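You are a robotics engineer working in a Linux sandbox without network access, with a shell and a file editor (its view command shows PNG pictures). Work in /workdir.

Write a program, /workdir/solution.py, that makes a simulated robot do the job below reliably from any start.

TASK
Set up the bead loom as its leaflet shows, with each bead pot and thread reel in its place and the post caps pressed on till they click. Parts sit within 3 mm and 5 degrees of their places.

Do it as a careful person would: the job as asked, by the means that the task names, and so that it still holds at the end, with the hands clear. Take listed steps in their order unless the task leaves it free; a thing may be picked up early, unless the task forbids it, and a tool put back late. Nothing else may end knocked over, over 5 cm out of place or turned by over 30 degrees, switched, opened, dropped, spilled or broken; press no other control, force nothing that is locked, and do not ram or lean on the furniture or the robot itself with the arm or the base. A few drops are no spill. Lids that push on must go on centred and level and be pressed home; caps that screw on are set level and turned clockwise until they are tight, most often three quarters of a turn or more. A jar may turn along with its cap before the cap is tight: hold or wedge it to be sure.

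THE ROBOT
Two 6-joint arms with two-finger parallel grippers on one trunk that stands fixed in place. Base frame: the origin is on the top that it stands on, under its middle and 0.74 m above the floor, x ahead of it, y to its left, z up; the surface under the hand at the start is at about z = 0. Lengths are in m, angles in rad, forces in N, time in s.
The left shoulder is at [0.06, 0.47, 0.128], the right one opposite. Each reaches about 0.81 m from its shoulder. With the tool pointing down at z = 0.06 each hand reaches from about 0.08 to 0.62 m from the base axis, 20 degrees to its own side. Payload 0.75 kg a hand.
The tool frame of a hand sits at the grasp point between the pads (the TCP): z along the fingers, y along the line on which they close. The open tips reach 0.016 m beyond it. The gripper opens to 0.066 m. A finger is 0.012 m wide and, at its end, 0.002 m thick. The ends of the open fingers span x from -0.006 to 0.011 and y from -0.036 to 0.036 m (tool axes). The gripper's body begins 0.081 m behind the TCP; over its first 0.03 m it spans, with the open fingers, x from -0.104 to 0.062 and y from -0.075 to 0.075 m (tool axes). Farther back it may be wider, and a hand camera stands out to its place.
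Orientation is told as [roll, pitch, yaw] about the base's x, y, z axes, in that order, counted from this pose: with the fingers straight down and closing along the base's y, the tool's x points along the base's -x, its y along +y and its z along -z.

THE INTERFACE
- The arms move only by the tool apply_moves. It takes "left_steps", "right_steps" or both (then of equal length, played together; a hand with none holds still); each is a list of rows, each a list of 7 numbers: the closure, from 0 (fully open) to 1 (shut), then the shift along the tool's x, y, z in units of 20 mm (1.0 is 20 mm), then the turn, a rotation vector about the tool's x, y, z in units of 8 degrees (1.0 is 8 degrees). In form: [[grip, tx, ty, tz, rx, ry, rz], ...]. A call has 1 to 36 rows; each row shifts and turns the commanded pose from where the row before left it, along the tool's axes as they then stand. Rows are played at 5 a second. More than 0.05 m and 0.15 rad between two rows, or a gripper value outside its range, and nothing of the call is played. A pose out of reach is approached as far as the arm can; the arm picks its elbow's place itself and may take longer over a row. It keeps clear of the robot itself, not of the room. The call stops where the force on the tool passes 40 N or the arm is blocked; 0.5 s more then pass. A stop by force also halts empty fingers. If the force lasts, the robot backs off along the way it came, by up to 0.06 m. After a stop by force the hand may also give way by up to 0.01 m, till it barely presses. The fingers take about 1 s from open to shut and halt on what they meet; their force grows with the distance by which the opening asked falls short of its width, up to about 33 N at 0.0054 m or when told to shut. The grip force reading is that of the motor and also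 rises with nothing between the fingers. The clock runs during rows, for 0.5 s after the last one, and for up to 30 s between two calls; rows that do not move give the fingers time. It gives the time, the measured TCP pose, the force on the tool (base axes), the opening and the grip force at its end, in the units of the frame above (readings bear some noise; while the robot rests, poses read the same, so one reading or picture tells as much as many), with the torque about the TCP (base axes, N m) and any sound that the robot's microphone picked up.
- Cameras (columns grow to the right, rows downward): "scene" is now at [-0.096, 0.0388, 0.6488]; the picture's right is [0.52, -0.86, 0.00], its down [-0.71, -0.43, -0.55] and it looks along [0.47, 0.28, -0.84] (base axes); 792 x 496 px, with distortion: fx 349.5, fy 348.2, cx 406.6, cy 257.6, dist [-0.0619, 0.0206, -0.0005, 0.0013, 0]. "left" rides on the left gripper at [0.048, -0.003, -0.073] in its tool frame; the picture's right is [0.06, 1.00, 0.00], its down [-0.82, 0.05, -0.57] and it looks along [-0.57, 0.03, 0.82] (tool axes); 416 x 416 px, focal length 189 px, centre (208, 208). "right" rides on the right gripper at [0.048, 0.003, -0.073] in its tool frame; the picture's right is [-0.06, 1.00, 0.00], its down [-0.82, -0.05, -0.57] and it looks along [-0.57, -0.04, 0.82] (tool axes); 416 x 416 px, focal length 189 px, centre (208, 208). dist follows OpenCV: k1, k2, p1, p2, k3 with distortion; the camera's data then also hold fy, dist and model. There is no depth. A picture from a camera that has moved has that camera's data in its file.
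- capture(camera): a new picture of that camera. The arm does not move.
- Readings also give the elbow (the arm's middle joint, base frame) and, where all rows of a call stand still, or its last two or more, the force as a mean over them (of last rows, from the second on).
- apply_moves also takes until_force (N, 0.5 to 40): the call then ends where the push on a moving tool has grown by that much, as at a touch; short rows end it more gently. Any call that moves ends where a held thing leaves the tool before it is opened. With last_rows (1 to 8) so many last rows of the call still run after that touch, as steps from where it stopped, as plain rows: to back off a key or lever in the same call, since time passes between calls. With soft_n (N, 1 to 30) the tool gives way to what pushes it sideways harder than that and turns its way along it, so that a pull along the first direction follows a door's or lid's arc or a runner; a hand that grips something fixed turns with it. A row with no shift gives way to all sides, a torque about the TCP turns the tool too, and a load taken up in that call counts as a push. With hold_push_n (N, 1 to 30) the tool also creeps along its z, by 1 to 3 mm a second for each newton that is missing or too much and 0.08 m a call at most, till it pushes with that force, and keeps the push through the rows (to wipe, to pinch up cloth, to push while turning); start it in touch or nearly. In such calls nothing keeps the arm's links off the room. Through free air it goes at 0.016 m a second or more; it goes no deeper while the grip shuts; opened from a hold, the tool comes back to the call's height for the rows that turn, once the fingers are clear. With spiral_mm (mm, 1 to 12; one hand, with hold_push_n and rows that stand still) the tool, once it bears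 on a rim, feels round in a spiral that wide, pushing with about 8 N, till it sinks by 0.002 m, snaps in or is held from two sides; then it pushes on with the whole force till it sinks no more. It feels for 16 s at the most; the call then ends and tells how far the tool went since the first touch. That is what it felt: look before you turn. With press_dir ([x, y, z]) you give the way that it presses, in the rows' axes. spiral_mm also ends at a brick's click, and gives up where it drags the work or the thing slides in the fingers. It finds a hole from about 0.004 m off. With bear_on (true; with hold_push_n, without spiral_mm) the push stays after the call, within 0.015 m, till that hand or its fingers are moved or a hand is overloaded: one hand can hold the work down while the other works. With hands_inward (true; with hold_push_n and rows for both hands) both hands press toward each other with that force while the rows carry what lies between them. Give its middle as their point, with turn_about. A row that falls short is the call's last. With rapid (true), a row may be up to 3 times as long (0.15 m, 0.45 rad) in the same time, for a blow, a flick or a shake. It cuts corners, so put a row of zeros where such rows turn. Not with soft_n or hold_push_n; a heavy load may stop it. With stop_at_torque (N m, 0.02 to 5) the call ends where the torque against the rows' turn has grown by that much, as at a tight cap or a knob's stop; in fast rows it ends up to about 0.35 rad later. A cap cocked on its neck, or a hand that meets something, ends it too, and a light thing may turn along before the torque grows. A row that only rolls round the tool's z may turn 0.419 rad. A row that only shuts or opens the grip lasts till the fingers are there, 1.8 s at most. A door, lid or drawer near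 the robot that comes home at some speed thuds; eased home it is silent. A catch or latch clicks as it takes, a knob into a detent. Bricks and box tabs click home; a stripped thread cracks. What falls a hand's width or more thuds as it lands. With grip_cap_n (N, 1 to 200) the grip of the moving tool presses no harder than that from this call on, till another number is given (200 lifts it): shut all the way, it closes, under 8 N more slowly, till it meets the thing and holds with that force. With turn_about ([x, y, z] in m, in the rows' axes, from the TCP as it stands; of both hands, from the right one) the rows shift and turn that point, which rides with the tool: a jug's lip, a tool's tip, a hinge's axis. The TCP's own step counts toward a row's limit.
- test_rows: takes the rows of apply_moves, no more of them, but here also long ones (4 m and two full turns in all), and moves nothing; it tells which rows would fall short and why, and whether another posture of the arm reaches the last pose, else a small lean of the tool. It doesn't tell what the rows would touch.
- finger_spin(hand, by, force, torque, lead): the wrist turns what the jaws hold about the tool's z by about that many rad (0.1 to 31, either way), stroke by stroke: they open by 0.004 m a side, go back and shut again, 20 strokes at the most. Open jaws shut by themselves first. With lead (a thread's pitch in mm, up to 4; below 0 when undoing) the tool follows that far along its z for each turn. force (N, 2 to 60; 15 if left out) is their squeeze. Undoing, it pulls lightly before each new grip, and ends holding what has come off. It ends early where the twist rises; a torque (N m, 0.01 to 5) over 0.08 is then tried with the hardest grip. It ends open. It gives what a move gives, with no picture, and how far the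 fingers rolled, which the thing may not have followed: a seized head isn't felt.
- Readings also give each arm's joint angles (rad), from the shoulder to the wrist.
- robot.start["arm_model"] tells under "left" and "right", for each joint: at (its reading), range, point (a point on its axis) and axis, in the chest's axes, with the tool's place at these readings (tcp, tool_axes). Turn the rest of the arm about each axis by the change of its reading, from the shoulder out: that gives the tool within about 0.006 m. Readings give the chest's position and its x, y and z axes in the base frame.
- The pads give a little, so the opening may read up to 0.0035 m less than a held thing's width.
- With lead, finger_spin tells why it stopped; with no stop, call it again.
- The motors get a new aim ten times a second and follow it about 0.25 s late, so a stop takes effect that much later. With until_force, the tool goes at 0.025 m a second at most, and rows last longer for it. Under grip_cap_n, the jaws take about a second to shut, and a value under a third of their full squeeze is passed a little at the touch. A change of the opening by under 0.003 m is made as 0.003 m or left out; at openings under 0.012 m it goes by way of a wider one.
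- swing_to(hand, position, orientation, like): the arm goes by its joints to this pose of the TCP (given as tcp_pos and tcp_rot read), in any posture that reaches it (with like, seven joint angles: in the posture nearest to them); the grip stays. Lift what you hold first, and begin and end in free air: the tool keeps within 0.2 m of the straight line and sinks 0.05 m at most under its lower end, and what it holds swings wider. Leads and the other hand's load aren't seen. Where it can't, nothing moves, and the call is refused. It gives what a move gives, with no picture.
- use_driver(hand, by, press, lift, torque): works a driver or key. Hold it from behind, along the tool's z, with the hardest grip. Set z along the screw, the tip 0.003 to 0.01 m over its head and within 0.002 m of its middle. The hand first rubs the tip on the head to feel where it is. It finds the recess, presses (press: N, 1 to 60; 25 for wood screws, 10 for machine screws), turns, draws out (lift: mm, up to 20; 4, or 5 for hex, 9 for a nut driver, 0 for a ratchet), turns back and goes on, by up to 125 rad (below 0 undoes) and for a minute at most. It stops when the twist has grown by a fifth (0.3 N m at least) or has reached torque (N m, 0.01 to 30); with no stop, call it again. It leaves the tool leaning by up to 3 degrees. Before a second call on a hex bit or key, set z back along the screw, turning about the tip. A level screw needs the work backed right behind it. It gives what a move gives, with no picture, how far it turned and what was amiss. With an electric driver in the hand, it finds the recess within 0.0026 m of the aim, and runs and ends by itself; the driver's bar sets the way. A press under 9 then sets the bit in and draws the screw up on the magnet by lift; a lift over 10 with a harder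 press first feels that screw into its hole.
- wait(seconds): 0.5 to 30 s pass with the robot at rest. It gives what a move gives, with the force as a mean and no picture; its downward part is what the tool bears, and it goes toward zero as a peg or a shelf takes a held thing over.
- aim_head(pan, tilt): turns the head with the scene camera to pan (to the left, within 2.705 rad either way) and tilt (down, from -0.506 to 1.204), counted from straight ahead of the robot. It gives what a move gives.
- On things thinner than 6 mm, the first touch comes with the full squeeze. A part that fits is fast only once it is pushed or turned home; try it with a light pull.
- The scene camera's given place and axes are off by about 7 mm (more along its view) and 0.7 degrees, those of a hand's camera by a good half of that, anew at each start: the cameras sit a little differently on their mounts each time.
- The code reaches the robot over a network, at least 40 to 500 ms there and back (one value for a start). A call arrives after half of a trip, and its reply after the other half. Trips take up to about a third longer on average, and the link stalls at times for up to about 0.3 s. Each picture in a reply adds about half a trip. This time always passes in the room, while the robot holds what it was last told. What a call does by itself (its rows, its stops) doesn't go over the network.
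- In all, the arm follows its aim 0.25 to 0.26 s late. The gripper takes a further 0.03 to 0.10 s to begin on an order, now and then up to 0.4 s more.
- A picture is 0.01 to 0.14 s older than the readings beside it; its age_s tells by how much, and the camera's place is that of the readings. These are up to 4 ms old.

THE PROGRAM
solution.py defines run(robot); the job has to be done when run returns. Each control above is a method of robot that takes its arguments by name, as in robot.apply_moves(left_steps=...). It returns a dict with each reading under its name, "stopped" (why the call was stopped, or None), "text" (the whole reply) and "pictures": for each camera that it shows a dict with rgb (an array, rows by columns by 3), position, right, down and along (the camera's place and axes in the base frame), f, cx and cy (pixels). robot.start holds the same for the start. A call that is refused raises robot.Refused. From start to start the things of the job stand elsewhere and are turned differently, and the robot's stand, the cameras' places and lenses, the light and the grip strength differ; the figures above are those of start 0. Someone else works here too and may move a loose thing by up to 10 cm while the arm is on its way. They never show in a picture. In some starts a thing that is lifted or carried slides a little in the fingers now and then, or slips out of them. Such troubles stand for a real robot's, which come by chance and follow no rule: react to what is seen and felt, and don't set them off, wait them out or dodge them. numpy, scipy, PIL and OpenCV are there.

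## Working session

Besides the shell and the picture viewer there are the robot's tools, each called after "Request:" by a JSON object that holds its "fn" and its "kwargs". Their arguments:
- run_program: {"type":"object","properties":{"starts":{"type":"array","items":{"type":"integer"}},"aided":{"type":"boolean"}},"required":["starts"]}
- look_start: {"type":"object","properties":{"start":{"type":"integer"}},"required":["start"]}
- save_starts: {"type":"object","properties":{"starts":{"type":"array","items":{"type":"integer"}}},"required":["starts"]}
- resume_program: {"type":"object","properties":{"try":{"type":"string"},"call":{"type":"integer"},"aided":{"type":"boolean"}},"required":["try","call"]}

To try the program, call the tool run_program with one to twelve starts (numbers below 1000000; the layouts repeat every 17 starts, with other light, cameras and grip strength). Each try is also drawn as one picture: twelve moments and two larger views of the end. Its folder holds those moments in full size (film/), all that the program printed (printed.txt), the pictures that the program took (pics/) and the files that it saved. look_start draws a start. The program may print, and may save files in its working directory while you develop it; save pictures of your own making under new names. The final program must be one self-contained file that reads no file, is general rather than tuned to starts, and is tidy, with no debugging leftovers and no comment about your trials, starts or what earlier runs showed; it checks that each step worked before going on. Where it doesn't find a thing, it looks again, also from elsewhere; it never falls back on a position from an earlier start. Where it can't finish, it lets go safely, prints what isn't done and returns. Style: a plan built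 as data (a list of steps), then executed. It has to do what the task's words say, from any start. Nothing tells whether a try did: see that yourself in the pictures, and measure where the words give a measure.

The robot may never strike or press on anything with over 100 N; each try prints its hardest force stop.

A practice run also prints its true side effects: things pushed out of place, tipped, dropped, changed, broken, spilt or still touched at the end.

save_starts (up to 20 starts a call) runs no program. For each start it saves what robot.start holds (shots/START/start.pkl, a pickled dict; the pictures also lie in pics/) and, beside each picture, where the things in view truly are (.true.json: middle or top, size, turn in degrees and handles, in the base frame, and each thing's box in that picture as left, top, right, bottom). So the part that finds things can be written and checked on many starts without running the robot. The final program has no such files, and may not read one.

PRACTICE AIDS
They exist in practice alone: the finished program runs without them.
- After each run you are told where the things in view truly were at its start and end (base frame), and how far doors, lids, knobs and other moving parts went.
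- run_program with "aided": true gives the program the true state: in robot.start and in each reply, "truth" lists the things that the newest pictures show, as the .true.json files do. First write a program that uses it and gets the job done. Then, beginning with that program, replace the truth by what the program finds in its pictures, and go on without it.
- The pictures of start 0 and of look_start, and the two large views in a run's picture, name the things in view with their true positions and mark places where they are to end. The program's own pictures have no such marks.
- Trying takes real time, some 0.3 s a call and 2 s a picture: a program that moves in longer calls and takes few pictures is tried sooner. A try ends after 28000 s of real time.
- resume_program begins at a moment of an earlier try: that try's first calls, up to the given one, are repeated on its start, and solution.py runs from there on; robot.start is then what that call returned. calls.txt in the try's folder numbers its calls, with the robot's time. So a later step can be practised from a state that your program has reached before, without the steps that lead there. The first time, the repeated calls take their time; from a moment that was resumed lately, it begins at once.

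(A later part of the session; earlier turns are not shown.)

```bash
cd /workdir && cat src/e_*.py
```

```text
# ---------------------------------------------------------------- the robot

SIDES = ("left", "right")
TOOL_DOWN = np.diag([-1.0, 1.0, -1.0])
WIDEST = 0.066
NEAREST_WALL = 0.58     # the y that the room's left wall is taken to have until it has been seen
BIAS_STEP = np.array([0.003, 0.003, 0.004, 0.01, 0.01, 0.01])
ROW_SHIFT, ROW_TURN, ROWS_A_CALL = 0.02, np.radians(8), 36


class Setback(Exception):
    """Something did not go as planned; the step may be tried again."""


def about_y(angle):
    return turn([0, angle, 0])


def about_z(angle):
    return turn([0, 0, angle])


class Chain:
    """An arm's kinematics. Its angles: waist, upper arm from upright, elbow, forearm roll, wrist pitch, tool roll."""
    WAIST_INWARD, WAIST_OUTWARD = 1.3, 0.6

    def __init__(self, start, side):
        model = start["arm_model"][side]
        points = np.array([*model["point"], model["tcp"]])[[1, 3, 5, 7]]
        self.shoulder = points[0] + start["chest position"]
        self.upper, self.fore, self.hand = np.linalg.norm(np.diff(points, axis=0), axis=1)
        waist = sorted(np.sign(self.shoulder[1]) * np.array([-self.WAIST_INWARD, self.WAIST_OUTWARD]))
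        self.limits = np.array([waist, (-1.2, 1.33), (0.42, 2.75), (-1.4, 1.4), (0.25, 2.1), (-2.93, 2.93)])

    def angles(self, pose):
        x, y, z = pose[:3, 3] - self.hand * pose[:3, 2] - self.shoulder
        cosine = (x * x + y * y + z * z - self.upper ** 2 - self.fore ** 2) / (2 * self.upper * self.fore)
        waist, bend = math.atan2(y, x), math.acos(max(-1.0, min(1.0, cosine)))
        bulge = math.atan2(self.fore * math.sin(bend), self.upper + self.fore * math.cos(bend))
        upper = math.atan2(math.hypot(x, y), z) - bulge
        wrist = (about_z(waist) @ about_y(upper + bend)).T @ pose[:3, :3]
        return np.array([waist, upper, bend, math.atan2(wrist[1, 2], wrist[0, 2]),
                         math.acos(max(-1.0, min(1.0, wrist[2, 2]))), math.atan2(wrist[2, 1], -wrist[2, 0])])

    def joints(self, angles):
        """The places of the shoulder, the elbow and the wrist, and the tool's pose."""
        waist, upper, bend, roll, pitch, spin = angles
        forearm = about_z(waist) @ about_y(upper + bend)
        elbow = self.shoulder + self.upper * (about_z(waist) @ about_y(upper))[:, 2]
        wrist = elbow + self.fore * forearm[:, 2]
        tool = forearm @ about_z(roll) @ about_y(pitch) @ about_z(spin)
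        return self.shoulder, elbow, wrist, frame(tool, wrist + self.hand * tool[:, 2])

    def pose(self, angles):
        return self.joints(angles)[3]

    def leftmost(self, angles):
        """The greatest y that the wrist or the upper arm comes to; the latter trails the line to the elbow."""
        waist, upper, bend = angles[:3]
        corner = (self.upper * math.sin(upper - 0.2) * math.sin(waist)
                  + 0.068 * math.cos(waist) + 0.015 * abs(math.sin(waist)))
        wrist = (self.upper * math.sin(upper) + self.fore * math.sin(upper + bend)) * math.sin(waist) + 0.05
        return self.shoulder[1] + max(corner, wrist)


class Calibration:
    """A Kalman filter over what the readings leave unknown: joint offsets, flex, camera mounts and the loom's pose."""
    ARM = {"offsets": [0.023, 0.013, 0.013, 0.05, 0.027, 0.05], "mount": [0.004] * 3 + [0.005] * 3,
           "flex": [0.0007] * 3 + [0.003] * 3}

    def __init__(self):
        spreads = {(side, name): spread for side in SIDES for name, spread in self.ARM.items()}
        spreads.update(scene=[0.005, 0.005, 0.01, 0.009, 0.009, 0.009], loom=[0.02, 0.02, 0.05])
        ends = np.cumsum([len(spread) for spread in spreads.values()])
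        self.slots = {name: slice(end - len(spread), end) for (name, spread), end in zip(spreads.items(), ends)}
        self.first = np.concatenate(list(spreads.values())) ** 2
        self.state, self.spread = np.zeros(len(self.first)), np.diag(self.first)

    def __getitem__(self, name):
        return self.state[self.slots[name]]

    @property
    def belief(self):
        return self.state.copy(), self.spread.copy()

    @belief.setter
    def belief(self, belief):
        self.state, self.spread = (part.copy() for part in belief)

    def loom_pose(self):
        return LOOM.standing(*self["loom"])

    def fade(self, name, kept):
        """Keeps only a share of what is known of some unknowns."""
        slot = self.slots[name]
        self.spread[slot] *= kept
        self.spread[:, slot] *= kept
        self.spread[slot, slot] += np.diag(self.first[slot]) * (1 - kept ** 2)
        if name != "loom":
            self.state[slot] *= kept

    def loosen(self, name, spreads):
        """Allows for a change in some unknowns."""
        self.spread[self.slots[name], self.slots[name]] += np.diag(np.square(spreads))

    def learn(self, view, bodies, others, predict):
        """Takes a view in, and tells how much of the bodies' outline it bears out.

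        `predict` gives the camera's pose and that of the first body, which carries the rest."""
        state, (camera, pose) = self.state, predict()
        slopes = []
        for step in np.eye(len(state)) * 1e-5:
            self.state = state + step
            slopes.append(np.r_[difference(predict()[0], camera), difference(predict()[1], pose)] / 1e-5)
        slope = np.array(slopes).T
        prior = slope @ self.spread @ slope.T + np.eye(12) * 1e-10
        riders = [inverse(bodies[0].pose) @ body.pose for body in bodies]

        def model(values):
            return nudged(camera, values[:6]), [nudged(pose, values[6:]) @ rider for rider in riders]
        fit = locate(view, bodies, others, model, prior, trust=0.15)
        gain = self.spread @ slope.T @ np.linalg.inv(prior)
        spread = self.spread - gain @ (prior - fit.spread) @ gain.T
        self.belief = state + gain @ fit.values, (spread + spread.T) / 2
        return fit.support @ fit.seen / max(fit.seen.sum(), 100)


class Arm:
    """Moves one arm and looks through its camera, in true poses as far as the calibration knows them."""

    def __init__(self, robot, side, calibration):
        self.robot, self.side, self.calibration = robot, side, calibration
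        self.chain, self.reply = Chain(robot.start, side), robot.start
        self.aim = self.wish = self.reading     # the pose as it is commanded, and as it is meant to be read
        self.aim_known = False
        self.heading, self.closure = np.zeros(6), 0.0
        self.told_mount = inverse(self.reading) @ View(robot.start["pictures"][side]).told_pose
        self.bias, self.sounds, self.wall = np.zeros(6), [], NEAREST_WALL

    @property
    def reading(self):
        rotation = Rotation.from_euler("xyz", self.reply[self.side + "_tcp_rot"]).as_matrix()
        return frame(rotation @ TOOL_DOWN, self.reply[self.side + "_tcp_pos"])

    @property
    def width(self):
        return self.reply[self.side + "_width"]

    @property
    def pose(self):
        return self.true_of(self.reading)

    @property
    def target(self):
        return self.true_of(self.wish)

    @property
    def mount(self):
        return nudged(self.told_mount, self.calibration[self.side, "mount"])

    def true_of(self, reading):
        pose = self.chain.pose(self.chain.angles(reading) + self.calibration[self.side, "offsets"])
        return nudged(pose, self.calibration[self.side, "flex"])

    def reading_for(self, pose):
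        angles = self.chain.angles(nudged(pose, -self.calibration[self.side, "flex"]))
        return self.chain.pose(angles - self.calibration[self.side, "offsets"])

    def margin(self, pose):
        """How far the joints stay from their limits at the pose; below zero where it is out of reach."""
        angles, limits = self.chain.angles(pose), self.chain.limits
        read = angles - self.calibration[self.side, "offsets"]
        to_wall = self.wall - self.chain.leftmost(angles)
        return min((read - limits[:, 0]).min(), (limits[:, 1] - read).min(), 6 * to_wall)

    def _take(self, reply):
        self.reply = reply
        self.sounds += [str(reply["heard"])] if reply.get("heard") else []
        short = any("out of reach" in name for name in reply)
        if short or reply["stopped"]:
            self._lose_aim()
        return "out of reach" if short else reply["stopped"]

    def _lose_aim(self):
        self.aim, self.wish, self.aim_known = self.reading, self.reading, False

    def _play(self, aims, may_stop=False, **options):
        rows = []
        for aim in aims:
            start, step = self.aim, difference(aim, self.aim)
            count = int(np.ceil(max(length(step[:3]) / 0.048, length(step[3:]) / 0.145, 1e-6)))
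            for number in range(count):
                after = nudged(start, step * (number + 1) / count)
                row, self.aim = inverse(self.aim) @ after, after
                numbers = (self.closure, *row[:3, 3] / ROW_SHIFT, *turn_vector(row[:3, :3]) / ROW_TURN)
                rows.append([float(number) for number in numbers])
            self.calibration.fade((self.side, "flex"), np.exp(-length(step[:3]) / 0.4 - length(step[3:]) / 2.8))
        for first in range(0, len(rows), ROWS_A_CALL):
            steps = {self.side + "_steps": rows[first:first + ROWS_A_CALL]}
            trouble = self._take(self.robot.apply_moves(**steps, **options))
            if trouble and not may_stop:
                raise Setback(f"the {self.side} arm stopped: {trouble}")
            if trouble:
                return

    def _aim_for(self, wish):
        """The command that makes up for the shoulder's and the elbow's sag, which is greater when they lift."""
        angles = self.chain.angles(wish)
        self.heading, self.wish = np.clip(self.heading + (angles - self.chain.angles(self.wish)) / 0.003, -1, 1), wish
        lever, lifting = np.sin(angles[1]), (1 - self.heading) / 2
        shoulder, elbow = 0.002 + 0.007 * lever + (0.025 + 0.009 * lever) * lifting[1], 0.016 * lifting[2] - 0.003
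        return self.chain.pose(angles - [0, shoulder, elbow, 0, 0, 0])

    def follow(self, *legs, **options):
        """Goes straight from pose to pose; a leg is a pose and the length of its rows."""
        aims = []
        for pose, pace in legs:
            start, step = self.wish, difference(self.reading_for(pose), self.wish)
            count = int(np.ceil(max(length(step[:3]) / pace, length(step[3:]) / 0.14, 1e-6)))
            aims += [self._aim_for(nudged(start, step * (number + 1) / count)) for number in range(count)]
        self._play(aims, **options)

    def creep(self, *stages):
        """Goes slowly through the poses; after each, it aims off by as much as the joints have lagged."""
        for pose in stages:
            self.follow((nudged(pose, self.bias), 0.0035))
            log("  creep", mm(difference(self.pose, pose)), "bias", mm(self.bias))  #D
            if self.pose[2, 3] > pose[2, 3] + 0.007:
                raise Setback(f"the {self.side} hand has come down on something")
            self.bias = self.bias + 0.8 * np.clip(difference(pose, self.pose), -BIAS_STEP, BIAS_STEP)

    def press(self, newtons, way, rows=6, **options):
        """Pushes along `way` with a held force."""
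        self._play([self.aim] * rows, may_stop=True, hold_push_n=newtons,
                   press_dir=[float(value) for value in self.pose[:3, :3].T @ way], **options)
        self._lose_aim()

    def touch(self, way, newtons):
        """Goes along `way` till the push has grown by so much, and gives way again."""
        shares = np.linspace(0, 1, 1 + int(np.ceil(length(way) / 0.002)))[1:]
        self._play([shifted(self.aim, way * share) for share in shares], may_stop=True, until_force=newtons)
        self._lose_aim()

    def swing(self, reading):
        """Gives the arm an absolute command, which it goes to by its joints."""
        angles = Rotation.from_matrix(reading[:3, :3] @ TOOL_DOWN).as_euler("xyz")
        with contextlib.suppress(self.robot.Refused):
            reply = self.robot.swing_to(hand=self.side, position=reading[:3, 3].tolist(), orientation=angles.tolist(),
                                        like=list(self.reply[self.side + "_joint angles"]))
            self.aim, self.wish, self.aim_known = reading, reading, True
            self._take(reply)

    def anchor(self):
        """In free air, makes the command known again."""
        self.bias = np.zeros(6)
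        if not self.aim_known:
            self._lose_aim()
            self.swing(self.reading)

    def set_opening(self, opening):
        """The opening that the next rows ask for."""
        self.closure = float(np.clip(1 - opening / WIDEST, 0, 1))

    def grip(self, opening):
        self.set_opening(opening)
        self._play([self.aim] * 2, may_stop=True)

    def look(self, picture=None):
        """A view from the hand, with the fingers masked, and a function that tells the tool's pose in it."""
        view = View(picture or self.robot.capture(camera=self.side)["pictures"][self.side])
        reading = view.told_pose @ inverse(self.told_mount)
        view.pose = self.mount
        for side, finger in zip(BOTH, fingers(self.width)):
            root = (np.array([[29, 5.5, -48], [29, 65, -48], [29, 5.5, -64], [-26, 7, -54], [-26, 7, -72]]) * MM
                    + [0, self.width / 2, 0]) * [1, side, 1]
            mask = np.zeros_like(view.hidden)
            for corners in (np.vstack([finger.corners, root[3:]]), root):
                cv2.fillConvexPoly(mask, cv2.convexHull(np.int32(view.project(corners))), 1)
            view.hidden |= np.maximum.accumulate(mask[:, ::side], 1)[:, ::side]
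        view.hidden = cv2.dilate(view.hidden, np.ones((5, 5), np.uint8))
        view.pose = self.true_of(reading) @ self.mount
        return view, lambda: self.true_of(reading)

    def learn_mount(self, picture):
        """Finds where the camera sits on the hand from the fingers' outline."""
        view, place = View(picture), upright(0, 0, 1)
        view.hidden[235:] = 1
        hand = Body(Kind("fingers", (0, 0, 0), fingers(self.width)), place)
        before = self.calibration.belief
        if self.calibration.learn(view, [hand], [], lambda: (place @ self.mount, place)) < 0.4:
            self.calibration.belief = before
```

```bash
cd /workdir && cat src/i_job.py
```

```text
# ---------------------------------------------------------------- the job

# The leaflet's steps, in its order.
CORNERS = [(a * 145, b * 46) for a in BOTH for b in BOTH]
PLAN = [
    Step("red pot", (-56, -26, 14), 6),
    Step("white pot", (0, -26, 14), 6),
    Step("blue pot", (56, -26, 14), 6),
    Step("black reel", (-35, 36, 19), 26.7, drop=17),
    Step("yellow reel", (35, 36, 19), 26.7, drop=17),
    *[Step("comb", (side * 102, 0, 30), 11.7) for side in BOTH],
    *[Step("post", (x, y, 32), 12.2) for x, y in CORNERS],
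    *[Step("roller", (side * 145, 0, 41.7), 25.7) for side in BOTH],
    *[Step("cap", (x, y, 64), 8, clicks=True) for x, y in CORNERS],
]
MOST_ACTIONS, MOST_SETBACKS = 30, 6       # for one step
LOOKS_A_HUNT = 8


class Fitting:
    """Brings a held part into its place. Heights count from where it is home."""
    TILT = np.radians(20)

    def __init__(self, bench, hold, step):
        self.bench, self.arm, self.load, self.step = bench, hold.arm, bench.load, step
        self.like, self.depth = inverse(bench.goal(step)) @ hold.part, step.depth * MM

    def tool(self, height, way=UP, out=0.0, tilt=0.0):
        """The tool's pose with the part shifted by `out` along the way, and tilted to hang lower on that side."""
        foot = upright(0, 0, -self.step.kind.half[2])
        aside = frame(None, out * way + height * UP) @ foot @ frame(turn(tilt * np.cross(UP, way))) @ inverse(foot)
        return self.bench.goal(self.step) @ aside @ self.like @ self.load.tool()

    @property
    def height(self):
        return self.load.body(self.arm.pose).at[2] - self.bench.goal(self.step)[2, 3]

    def error(self): return mm(difference(self.load.body(self.arm.pose).pose, self.bench.goal(self.step) @ self.like)) + " " + truth_near(self.bench.goal(self.step))  #D

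    def lower(self, look):
        """Lowers the part straight in, and feels for the way where it stalls."""
        arm, tool, depth = self.arm, self.tool, self.depth
        arm.follow((tool(depth + 0.035), 0.015))
        arm.creep(tool(depth + 0.019), tool(depth + 0.009))
        look()
        arm.creep(tool(depth + 0.005), tool(depth + 0.0015))
        log("at entry", self.error())  #D
        self.bench.calibration.loosen("loom", [0.0007, 0.0007, 0.004])
        for height in (depth - 0.006, -0.002):
            arm.follow((nudged(tool(height), arm.bias), 0.0025), may_stop=True)
            log("entered", self.error(), arm.force)  #D
            if self.height > max(height, 0) + 0.003 or not arm.aim_known:
                arm.press(8, -UP, spiral_mm=3)
                log("spiral", self.error(), arm.force, [v for k, v in arm.reply.items() if "went" in k])  #D
                self.bench.calibration.loosen("loom", [0.002, 0.002, 0.01])
                if 0.002 < self.height < depth - 0.003:
                    arm.touch(-(self.height + 0.008) * UP, 6)
                break

    def corners(self):
        """The ways to the corners that the part can be hooked on by; best in line with the arm, and with it bent."""
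        arm, obstacles, costs = self.arm, self.bench.obstacles(), {}
        for corner in itertools.product(BOTH, BOTH, [0]):
            way = unit(np.array(corner))
            tools = [self.tool(self.depth + height, way, out, self.TILT)
                     for height, out in ((0.037, 0.02), (0.007, 0.02), (0.002, 0))]
            if min(map(arm.margin, tools)) > 0:
                waist, _, bend = arm.chain.angles(tools[2])[:3]
                across = about_z(waist)[:, 1] @ self.bench.goal(self.step)[:3, :3] @ way
                crowding = max(obstacles.crowding(tool, self.load.width) for tool in tools)
                costs[corner] = 2 * abs(across) + 4 * max(1.3 - bend, 0) + crowding
        return [unit(np.array(corner)) for corner in sorted(costs, key=costs.get) if costs[corner] < TOUCH_COST]

    def hook_on(self, way, look):
        """For a lid with sharp edges: tilts it, draws its low corner up to the post, and rolls it level round that."""
        arm, tilt, draw = self.arm, self.TILT, -0.005

        def ramp(out, above=0.0):
            return self.tool(self.depth + 0.002 + 0.25 * max(out, 0) + above, way, out, tilt)
        arm.follow((ramp(0.02, 0.03), 0.015), (ramp(0.02, 0.02), 0.005))
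        arm.creep(ramp(0.02, 0.008))
        look()
        arm.creep(*map(ramp, (0.02, 0.014, 0.009, 0.005)))
        log("at corner", way.round(1), self.error())  #D
        self.bench.calibration.loosen("loom", [0.001, 0.001, 0.006])
        legs = [(ramp(draw), 0.002)]
        legs += [(self.tool(self.depth + 0.002 - 0.007 * share, way, draw, tilt * (1 - share)), 0.01)
                 for share in np.arange(1, 9) / 8]
        legs += [(self.tool(0, way, draw / 2), 0.002), (self.tool(-0.002), 0.002)]
        arm.follow(*((nudged(pose, arm.bias), pace) for pose, pace in legs), may_stop=True)
        log("hooked", self.error(), arm.force)  #D
        if 0.002 < self.height < self.depth - 0.001:
            arm.press(8, -UP)
            log("pushed", self.error(), arm.force)  #D


class Job:
    def __init__(self, robot, plan):
        self.plan, self.bench = plan, Bench(robot, plan)
        self.planner, self.troubles = Planner(self.bench), (Setback, robot.Refused, ValueError, cv2.error)
        self.active, self.ready, self.amiss = None, False, None
        self.clicked, self.put_off, self.scouted, self.setbacks = [], [], [], {}
        self.lost = set()       # the kinds that have been hunted for in vain
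        self.random = np.random.default_rng(0)

    # ------------------------------------------------------------ getting about

    def travel(self, arm, goal):
        if self.active not in (None, arm):
            if self.bench.load:
                raise Setback(f"the {self.active.side} hand still holds the {self.bench.load.kind.name}")
            self.park(self.active)
        self.active = arm
        if not self.bench.load:
            arm.set_opening(WIDEST)
        arm.anchor()
        arm.follow(*((pose, 0.045) for pose in clear_path(arm, goal, self.bench.obstacles(), self.bench.load)))

    def park(self, arm):
        berth = frame(TOOL_DOWN, (0.27, arm.chain.shoulder[1], 0.27))
        if arm.chain.angles(arm.reading)[2] < 0.3:      # rows can't bend an elbow that is stretched out
            arm.swing(berth)
        self.travel(arm, berth)
        self.active = arm if self.bench.load else None

    def withdraw(self):
        """Takes the working hand up and out of the way from wherever it has got to."""
        bench, arm = self.bench, self.active
        if arm:
            if bench.load:
                arm.grip(0)
                if arm.width < bench.load.width / 2:
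                    bench.upset[bench.load.kind], bench.load = arm.pose[:3, 3], None
            if not bench.load and arm.closure == 1:
                arm.grip(arm.width + 0.012)
            pose = arm.pose
            clear = shifted(pose, lift_of(bench.load.body(pose))) if bench.load else backed(pose)
            arm.follow((clear, 0.015), may_stop=True)
            self.park(arm)

    # ------------------------------------------------------------ looking

    def survey(self):
        self.withdraw()
        self.bench.survey()

    def look_at_loom(self, arm):
        """Brings the loom's pose and the load's up to date. Gives the view, if the loom is in it."""
        bench, (view, tool) = self.bench, arm.look()
        seen = bench.learn_loom(view, lambda: tool() @ arm.mount, [bench.load.body(tool())] if bench.load else [])
        if bench.load:
            bench.fit_load(view, tool())
        log_view("loom", view, ([bench.load.body(tool())] if bench.load else []) + bench.assembly(), [], "seen %s %s" % (seen, bench.last_support))  #D
        return view if seen else None

    def check_loom(self, arm):
        if not self.look_at_loom(arm):
            raise Setback("the loom is not where it was")

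    def views_of(self, spot, heights, most):
        """Pairs of an arm and a pose that looks at the spot, those of the nearer arm first."""
        obstacles = self.bench.obstacles()
        arms = sorted(self.bench.arms, key=lambda arm: length(arm.chain.shoulder - spot) - 0.15 * (arm is self.active))
        return [(arm, pose) for arm in arms for pose in viewpoints(arm, [spot], heights, obstacles, most)][:most]

    def calibrate(self, arm):
        spots, looks = carry(self.bench.calibration.loom_pose(), [(x, 0, 0) for x in (-0.11, 0, 0.11)]), []
        for pose in viewpoints(arm, spots, (0.15, 0.2), self.bench.obstacles(), 3):
            self.travel(arm, pose)
            looks.append(arm.look())
        if looks:
            self.bench.learn_arm(arm, looks)

    def lookouts(self):
        """Pairs of an arm and a pose, each of which shows the most of where a lost part may still be."""
        bench, obstacles, options = self.bench, self.bench.obstacles(), []
        spots = np.mgrid[0.05:0.5:0.1, -0.3:0.55:0.1, 0:1].reshape(3, -1).T + self.random.uniform(0, 0.1, 3) * [1, 1, 0]
        for arm in bench.arms:
            view = arm.look()[0]
            for pose in (pose for spot in spots for pose in viewpoints(arm, [spot], [0.18], obstacles, 2)):
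                view.pose = pose @ arm.mount
                near = np.linalg.norm(CELLS - view.pose[:3, 3], axis=1) < 0.36
                options.append((arm, pose, bench.in_sight(view) & near))
        leads = sum(np.exp(-np.linalg.norm((CELLS - place)[:, :2], axis=1) / 0.07) for place in bench.upset.values())
        chances = bench.chances * (0.05 + leads)
        while options:
            arm, pose, shown = max(options, key=lambda view: chances @ view[2] * (1 + 0.3 * (view[0] is self.active)))
            chances[shown] *= 0.2
            yield arm, pose

    def examine(self, lead):
        """Looks at what may be a fallen part from close by, where a hand can, and notes how it lies."""
        bench, part = self.bench, lead
        for arm, pose in self.views_of(lead.at, [0.13, 0.15], 1) or self.views_of(lead.at, [0.18], 1):
            self.travel(arm, pose)
            part = bench.fallen(bench.finder_for(arm), lead.kind, lead)
        if part and part.evidence > 16:
            bench.loose.append(part)
            bench.tumbled.add(part.kind)
            apart = bench.clutter.distances(part.at) > length(part.kind.half) + 0.02
            bench.clutter = Clutter(bench.clutter.columns[apart])
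        else:
            bench.doubted.append(lead)

    def hunt(self):
        """Looks through the hands' cameras for the parts that the head has not found."""
        bench = self.bench
        for arm, pose in itertools.islice(self.lookouts(), LOOKS_A_HUNT) if bench.missing() else ():
            self.travel(arm, pose)
            finder = bench.finder_for(arm)
            bench.gather(finder)
            log_survey(bench, finder.view, bench.missing())  #D
            for lead in filter(None, [bench.fallen(finder, kind) for kind in bench.upset if kind in bench.missing()]):
                self.examine(lead)
            if not bench.missing():
                break
        middle = bench.calibration.loom_pose()[:3, 3]
        bench.upset = {kind: bench.upset.get(kind, middle) for kind in bench.missing() if self.ready}
        self.lost = set(bench.upset)

    def scout(self, part):
        """Looks from several sides at the tall unknown things round a part, to learn how much room there truly is."""
        bench = self.bench
        self.scouted.append(part)
        tall = bench.clutter.columns[(bench.clutter.distances(part.at) < 0.13) & (bench.clutter.columns[:, 2] > 0.06)]
        for arm, pose in self.views_of(tall.mean(0) * [1, 1, 0.3], [0.18], 4) if len(tall) else ():
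            self.travel(arm, pose)
            finder = bench.finder_for(arm)
            bench.clutter = bench.clutter.pared_by(finder)
            log_survey(bench, finder.view, [])  #D

    def prepare(self):
        """Finds everything, and learns where the hands truly are from how they see the loom."""
        for arm in self.bench.arms:
            self.park(arm)
        self.survey()
        for arm in self.bench.arms:
            self.calibrate(arm)
        self.survey()
        self.hunt()
        self.ready = True

    def unconfirmed(self, steps):
        """Those of the steps whose parts are not seen in their places from any of several viewpoints."""
        bench, seen = self.bench, False
        for arm, pose in self.views_of(np.mean([bench.goal(step)[:3, 3] for step in steps], 0), [0.16], 3):
            self.travel(arm, pose)
            view = self.look_at_loom(arm)
            if view:
                steps, seen = [step for step in steps if not bench.shows_in_place(view, step)], True
            if not steps:
                break
        if not seen:
            raise Setback("the loom is not where it was")
        return steps

    def looks_right(self, step):
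        view = self.look_at_loom(self.active)
        return bool(view) and self.bench.shows_in_place(view, step) or not self.unconfirmed([step])

    # ------------------------------------------------------------ taking hold and letting go

    def hover(self, hold, obstacles):
        """Comes down to just above what is to be held, with the fingers as wide as there is room for."""
        arm, level = hold.arm, hold.tool[2, 3] + hold.grip.depth + 0.02
        if arm.target[2, 3] > level + 0.015:
            arm.set_opening(obstacles.widest_opening(hold.tool, hold.grip.span(hold.roll)))
            arm.follow((backed(hold.tool, level + 0.025), 0.025))
            arm.follow((backed(hold.tool, level), 0.008))

    def close_on(self, hold, obstacles):
        """Lowers the fingers round the thing and shuts them. Gives the grip that they have got."""
        arm, grip, tool = hold.arm, hold.grip, hold.tool
        self.hover(hold, obstacles)
        heights = [grip.depth + 0.007, *(height for height in (0.016, 0.006, 0) if height < grip.depth)]
        arm.creep(*(backed(tool, tool[2, 3] + height) for height in heights))
        slip = carry(inverse(arm.pose), hold.part[:3, 3]) - carry(inverse(tool), hold.part[:3, 3])
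        arm.grip(0)
        log("gripped width %.1f off %s" % (arm.width / MM, mm(difference(arm.pose, tool))))  #D
        twins = [other for other in Grip.all_for(grip.kind, hold.part)
                 if other.lean == grip.lean and (other.place == grip.place).all()]
        grip = min([grip, *twins], key=lambda grip: abs(grip.width - 0.0005 - arm.width))
        if not -min(0.0045, grip.width / 2) < arm.width - grip.width < 0.003:
            raise Setback(f"the fingers have not closed on the {grip.kind.name} as they should")
        return Load(**vars(grip), pose=shifted(inverse(grip.tool()), slip * [1, 0, 1]))

    def check_load(self, arm):
        if arm.width < self.bench.load.width / 2:
            raise Setback(f"the {self.bench.load.kind.name} has slipped out of the fingers")

    def let_go(self, arm):
        arm.grip(self.bench.obstacles().widest_opening(arm.pose, arm.width))
        self.bench.load, pose = None, arm.pose
        arm.follow((backed(pose, pose[2, 3] + 0.05), 0.015), (backed(pose), 0.03), may_stop=True)

    def draw_out(self, arm, height):
        """Lifts the load off the loom. If it is wedged, so that the loom comes up too, both are put down again."""
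        start, self.bench.load.jolted = arm.pose, True
        arm.follow((shifted(start, height * UP), 0.01))
        free = self.look_at_loom(arm) is not None
        if not free:
            arm.follow((start, 0.004), may_stop=True)
            arm.press(5, -UP, rows=10)
        return free

    # ------------------------------------------------------------ actions

    def pick(self, part, hold):
        """Takes the part up, unless it turns out to lie so differently that the move has to be planned anew."""
        bench, arm = self.bench, hold.arm
        self.travel(arm, backed(hold.tool))
        for shift in () if part.guessed else (0.014, 0.005):
            bench.spot(arm, part, shift)
            planned, obstacles = hold, bench.obstacles(part)
            poses = [pose for pose in like_poses(part.kind, part.pose)
                     if length(difference(pose, planned.part)[3:]) < 0.35]
            hold = best_hold(arm, planned.grip, poses, obstacles, [planned.roll])
            if hold.cost > planned.cost + 3 or length(hold.part[:3, 3] - planned.part[:3, 3]) > 0.025:
                return arm.follow((backed(arm.target), 0.03))
            self.hover(hold, obstacles)
        try:
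            bench.load = self.close_on(hold, bench.obstacles(part))
        except Setback:
            if part.guessed:
                bench.doubt(part)
            raise
        bench.load.askew = part.askew or not hold.grip.is_square
        bench.loose.remove(part)
        if hold.cost > TOUCH_COST:
            bench.suspects = [step for step in bench.done if length(bench.goal(step)[:3, 3] - part.at) < 0.13]
        start = shifted(hold.tool, self.planner.way_out(part, hold))
        if length(start[:3, 3] - hold.tool[:3, 3]): log("way out", mm(start[:3, 3] - hold.tool[:3, 3]))  #D
        arm.follow((shifted(start, 0.005 * UP), 0.008), (shifted(start, lift_of(part)), 0.02))
        self.check_load(arm)

    def stand_on_table(self, move):
        bench, hold, arm, load = self.bench, move.put, move.put.arm, self.bench.load
        self.travel(arm, shifted(hold.tool, lift_of(Body(load.kind, hold.part))))
        self.check_load(arm)
        view, tool = arm.look()
        bench.fit_load(view, tool())
        log_view("held", view, [load.body(tool())], [], "")  #D
        low = shifted(hold.tool, max(-headroom(hold.tool, load.width) - 0.002, 0) * UP)
        if arm.margin(low) < -0.02:
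            return
        arm.follow((shifted(low, 0.035 * UP), 0.015))
        arm.creep(shifted(low, 0.02 * UP), shifted(low, 0.01 * UP))
        arm.follow((nudged(shifted(low, 0.001 * UP), arm.bias), 0.003))
        arm.touch(-0.008 * UP, 5)
        log("stood", mm(difference(arm.pose, low)))  #D
        spot = load.body(arm.pose).at
        if move.stop is None:
            bench.upset[load.kind] = spot
        else:
            bench.loose.append(Body(load.kind, shifted(move.stop, (spot - move.stop[:3, 3]) * [1, 1, 0])))
        self.let_go(arm)

    def listen(self, arm, step):
        """Counts a click that the arm has set off since it last listened as the step's."""
        if step.clicks and any("snap" in sound or "click" in sound for sound in arm.sounds):
            self.clicked.append(step)
        arm.sounds.clear()
        return step in self.clicked

    def insert(self, hold, step):
        bench, arm, fitting = self.bench, hold.arm, Fitting(self.bench, hold, step)

        def look():
            self.check_load(arm)
            self.check_loom(arm)
        self.travel(arm, fitting.tool(lift_of(Body(step.kind, hold.part))[2]))
        for attempt in range(4):
            look()
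            if arm.margin(fitting.tool(0)) < -0.02:
                return
            arm.anchor()
            arm.sounds.clear()
            ways = fitting.corners() if step.clicks else []
            if ways:
                fitting.hook_on(ways[attempt % len(ways)], look)
            else:
                fitting.lower(look)
            is_in = self.listen(arm, step) or fitting.height < step.drop * MM
            if is_in or not self.draw_out(arm, fitting.depth + 0.04 - fitting.height):
                break
        else:
            raise Setback(f"the {step.part} does not go in")
        self.let_go(arm)
        bench.done.append(step)
        log("let go", truth_near(bench.goal(step)))  #D
        if not self.listen(arm, step) and not step.clicks and not self.looks_right(step):
            bench.reopen(step)

    def press_home(self, step, hold):
        """Presses on the part's top with the shut fingertips till it clicks."""
        bench, arm = self.bench, hold.arm
        like = inverse(bench.goal(step)) @ hold.tool

        def tool(height):
            return shifted(bench.goal(step) @ like, height * UP)
        self.travel(arm, tool(0.055))
        self.check_loom(arm)
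        arm.set_opening(0)
        arm.follow((tool(0.04), 0.008))
        arm.creep(tool(0.024), tool(0.014))
        arm.sounds.clear()
        for newtons in (16, 23, 30):
            arm.press(newtons, -UP, rows=8)
            log("pressed", newtons, mm(difference(arm.pose, tool(0))), arm.force, arm.sounds, truth_near(bench.goal(step)))  #D
            if self.listen(arm, step):
                break
        stands_proud = arm.pose[2, 3] > tool(0.0035)[2, 3]
        arm.follow((shifted(arm.pose, 0.02 * UP), 0.01))
        arm.set_opening(WIDEST)
        arm.follow((tool(0.06), 0.015))
        if not self.listen(arm, step):
            if stands_proud or not self.looks_right(step):
                bench.reopen(step)
            raise Setback(f"the {step.part} has not clicked")

    def drag_loom(self, drag):
        bench, hold, arm = self.bench, drag.pick, drag.pick.arm
        loom, corner = bench.calibration["loom"].copy(), inverse(bench.calibration.loom_pose()) @ hold.part
        self.travel(arm, backed(hold.tool))
        self.check_loom(arm)
        hold.part = bench.calibration.loom_pose() @ corner
        self.close_on(hold, bench.obstacles())
        arm.follow(*((drag.tool_after(loom, share), 0.004) for share in np.linspace(0.2, 1, 5)))
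        bench.calibration["loom"][:] = drag.loom_after(loom, 1)
        bench.calibration.loosen("loom", [0.006, 0.006, 0.05])
        log("dragged", mm(difference(arm.pose, drag.tool_after(loom, 1))), arm.force)  #D
        self.let_go(arm)
        self.survey()

    # ------------------------------------------------------------ steps

    def is_done(self, step):
        return step in (self.clicked if step.clicks else self.bench.done)

    def choose(self, step):
        """The next action that the step needs, with the hold that it uses."""
        bench = self.bench
        if bench.load:
            move = self.planner.next_move(step, self.active)
            log_move(step, move, bench.load)  #D
            return move.put, lambda: self.stand_on_table(move) if move.onward else self.insert(move.put, step)
        if step in bench.done:
            hold = self.planner.poke(step)
            return hold, lambda: self.press_home(step, hold)
        if bench.upset.keys() - (self.lost - {step.kind}) or not any(part.kind is step.kind for part in bench.loose):
            self.hunt()
        parts = [part for part in bench.loose if part.kind is step.kind]
        if not parts:
            raise Setback(f"no {step.part} is in sight")
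        move = self.planner.first_move(step, parts)
        log_move(step, move)  #D
        if isinstance(move, Drag):
            return move.pick, lambda: self.drag_loom(move)
        if move.pick.cost > TOUCH_COST and move.part not in self.scouted:
            return Hold(0), lambda: self.scout(move.part)
        return move.pick if move.put.arm else move.put, lambda: self.pick(move.part, move.pick)

    def advance(self, step):
        checkpoint(self, step)  #D
        if self.bench.suspects and not self.bench.load:
            return self.inspect(self.bench.suspects)
        hold, action = self.choose(step)
        if not np.isfinite(hold.cost):
            raise Setback(f"no way was found to bring the {step.part} to its place")
        try:
            action()
        except Setback:
            self.planner.failed.append(hold)
            raise

    def persist(self, name, action, is_done):
        """Repeats the action till its aim is reached, with a fresh look round after each setback."""
        setbacks, stale = 0, False
        for _ in range(MOST_ACTIONS):
            if is_done() or setbacks == MOST_SETBACKS:
                break
            try:
                if stale:
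                    self.survey()
                stale = False
                action()
            except self.troubles as setback:
                self.setbacks[name] = setback
                log("SETBACK", setback); isinstance(setback, Setback) or log_crash()  #D
                setbacks, stale = setbacks + 1, True
        return is_done()

    def can_begin(self, step):
        """The parts at one end of the loom rest on each other, so each waits for the earlier ones there."""
        earlier = self.plan[:self.plan.index(step)]
        return all(self.is_done(other) for other in earlier if other.place[0] == step.place[0])

    def next_step(self):
        open_steps = (step for step in self.plan if not self.is_done(step) and step not in self.put_off)
        return next(filter(self.can_begin, open_steps), None)

    def inspect(self, steps):
        """Looks the steps' parts over; what is off its place and bears nothing else becomes a step to do again."""
        bench = self.bench
        bare = [step for step in steps
                if not any(cap.place[:2] == step.place[:2] and cap is not step for cap in self.clicked)]
        groups = [[step for step in bare if round(step.place[0] / 150) == third] for third in (-1, 0, 1)]
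        self.amiss = [step for group in groups if group for step in self.unconfirmed(group)]
        bench.suspects = []
        for step in self.amiss:
            bears = any(other.place[0] == step.place[0] and other.place[2] > step.place[2] for other in bench.done)
            if not bears and step not in self.clicked:
                bench.reopen(step)

    def empty_hands(self):
        self.withdraw()
        if self.bench.load:
            self.bench.load.askew = True
            self.advance(self.planner.step_for(self.bench.load.kind))
            self.withdraw()

    def stand_down(self):
        """Ends with both hands empty and clear."""
        self.persist("letting go", self.empty_hands, lambda: not self.active)

    def see_through(self, step):
        """Works at the step for as long as it is the next one; if that leads nowhere, it is put off."""
        if step and not self.persist(step, lambda: self.advance(step), lambda: self.next_step() is not step):
            self.put_off.append(step)
            self.stand_down()

    def work(self):
        """Works through the plan, and a second time through whatever is then still open."""
        for _ in range(2):
            self.put_off = []
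            for _ in range(2 * len(self.plan)):
                self.see_through(self.next_step())
            self.amiss = None
            self.persist("checking", lambda: self.inspect(self.bench.done), lambda: self.amiss is not None)
            if all(map(self.is_done, self.plan)):
                break

    def execute(self):
        """Does the job, and gives the steps that aren't done."""
        for arm in self.bench.arms:
            arm.learn_mount(arm.robot.start["pictures"][arm.side])
        if self.persist("looking round", self.prepare, lambda: self.ready):
            self.work()
        self.stand_down()
        return [step for step in self.plan if not self.is_done(step) or step in (self.amiss or ())]

    def reason(self, step):
        """Why a step isn't done."""
        return self.setbacks.get(step if self.ready else "looking round", "it is not in its place")


def run(robot):
    robot = Logged(robot)  #D
    job = Job(robot, PLAN)
    watch(job)  #D
    undone = job.execute()
    for step in undone:
        print(f"Not done: {step} ({job.reason(step)})")
    if not undone:
        print("The loom is set up.")
    log_end()  #D
```

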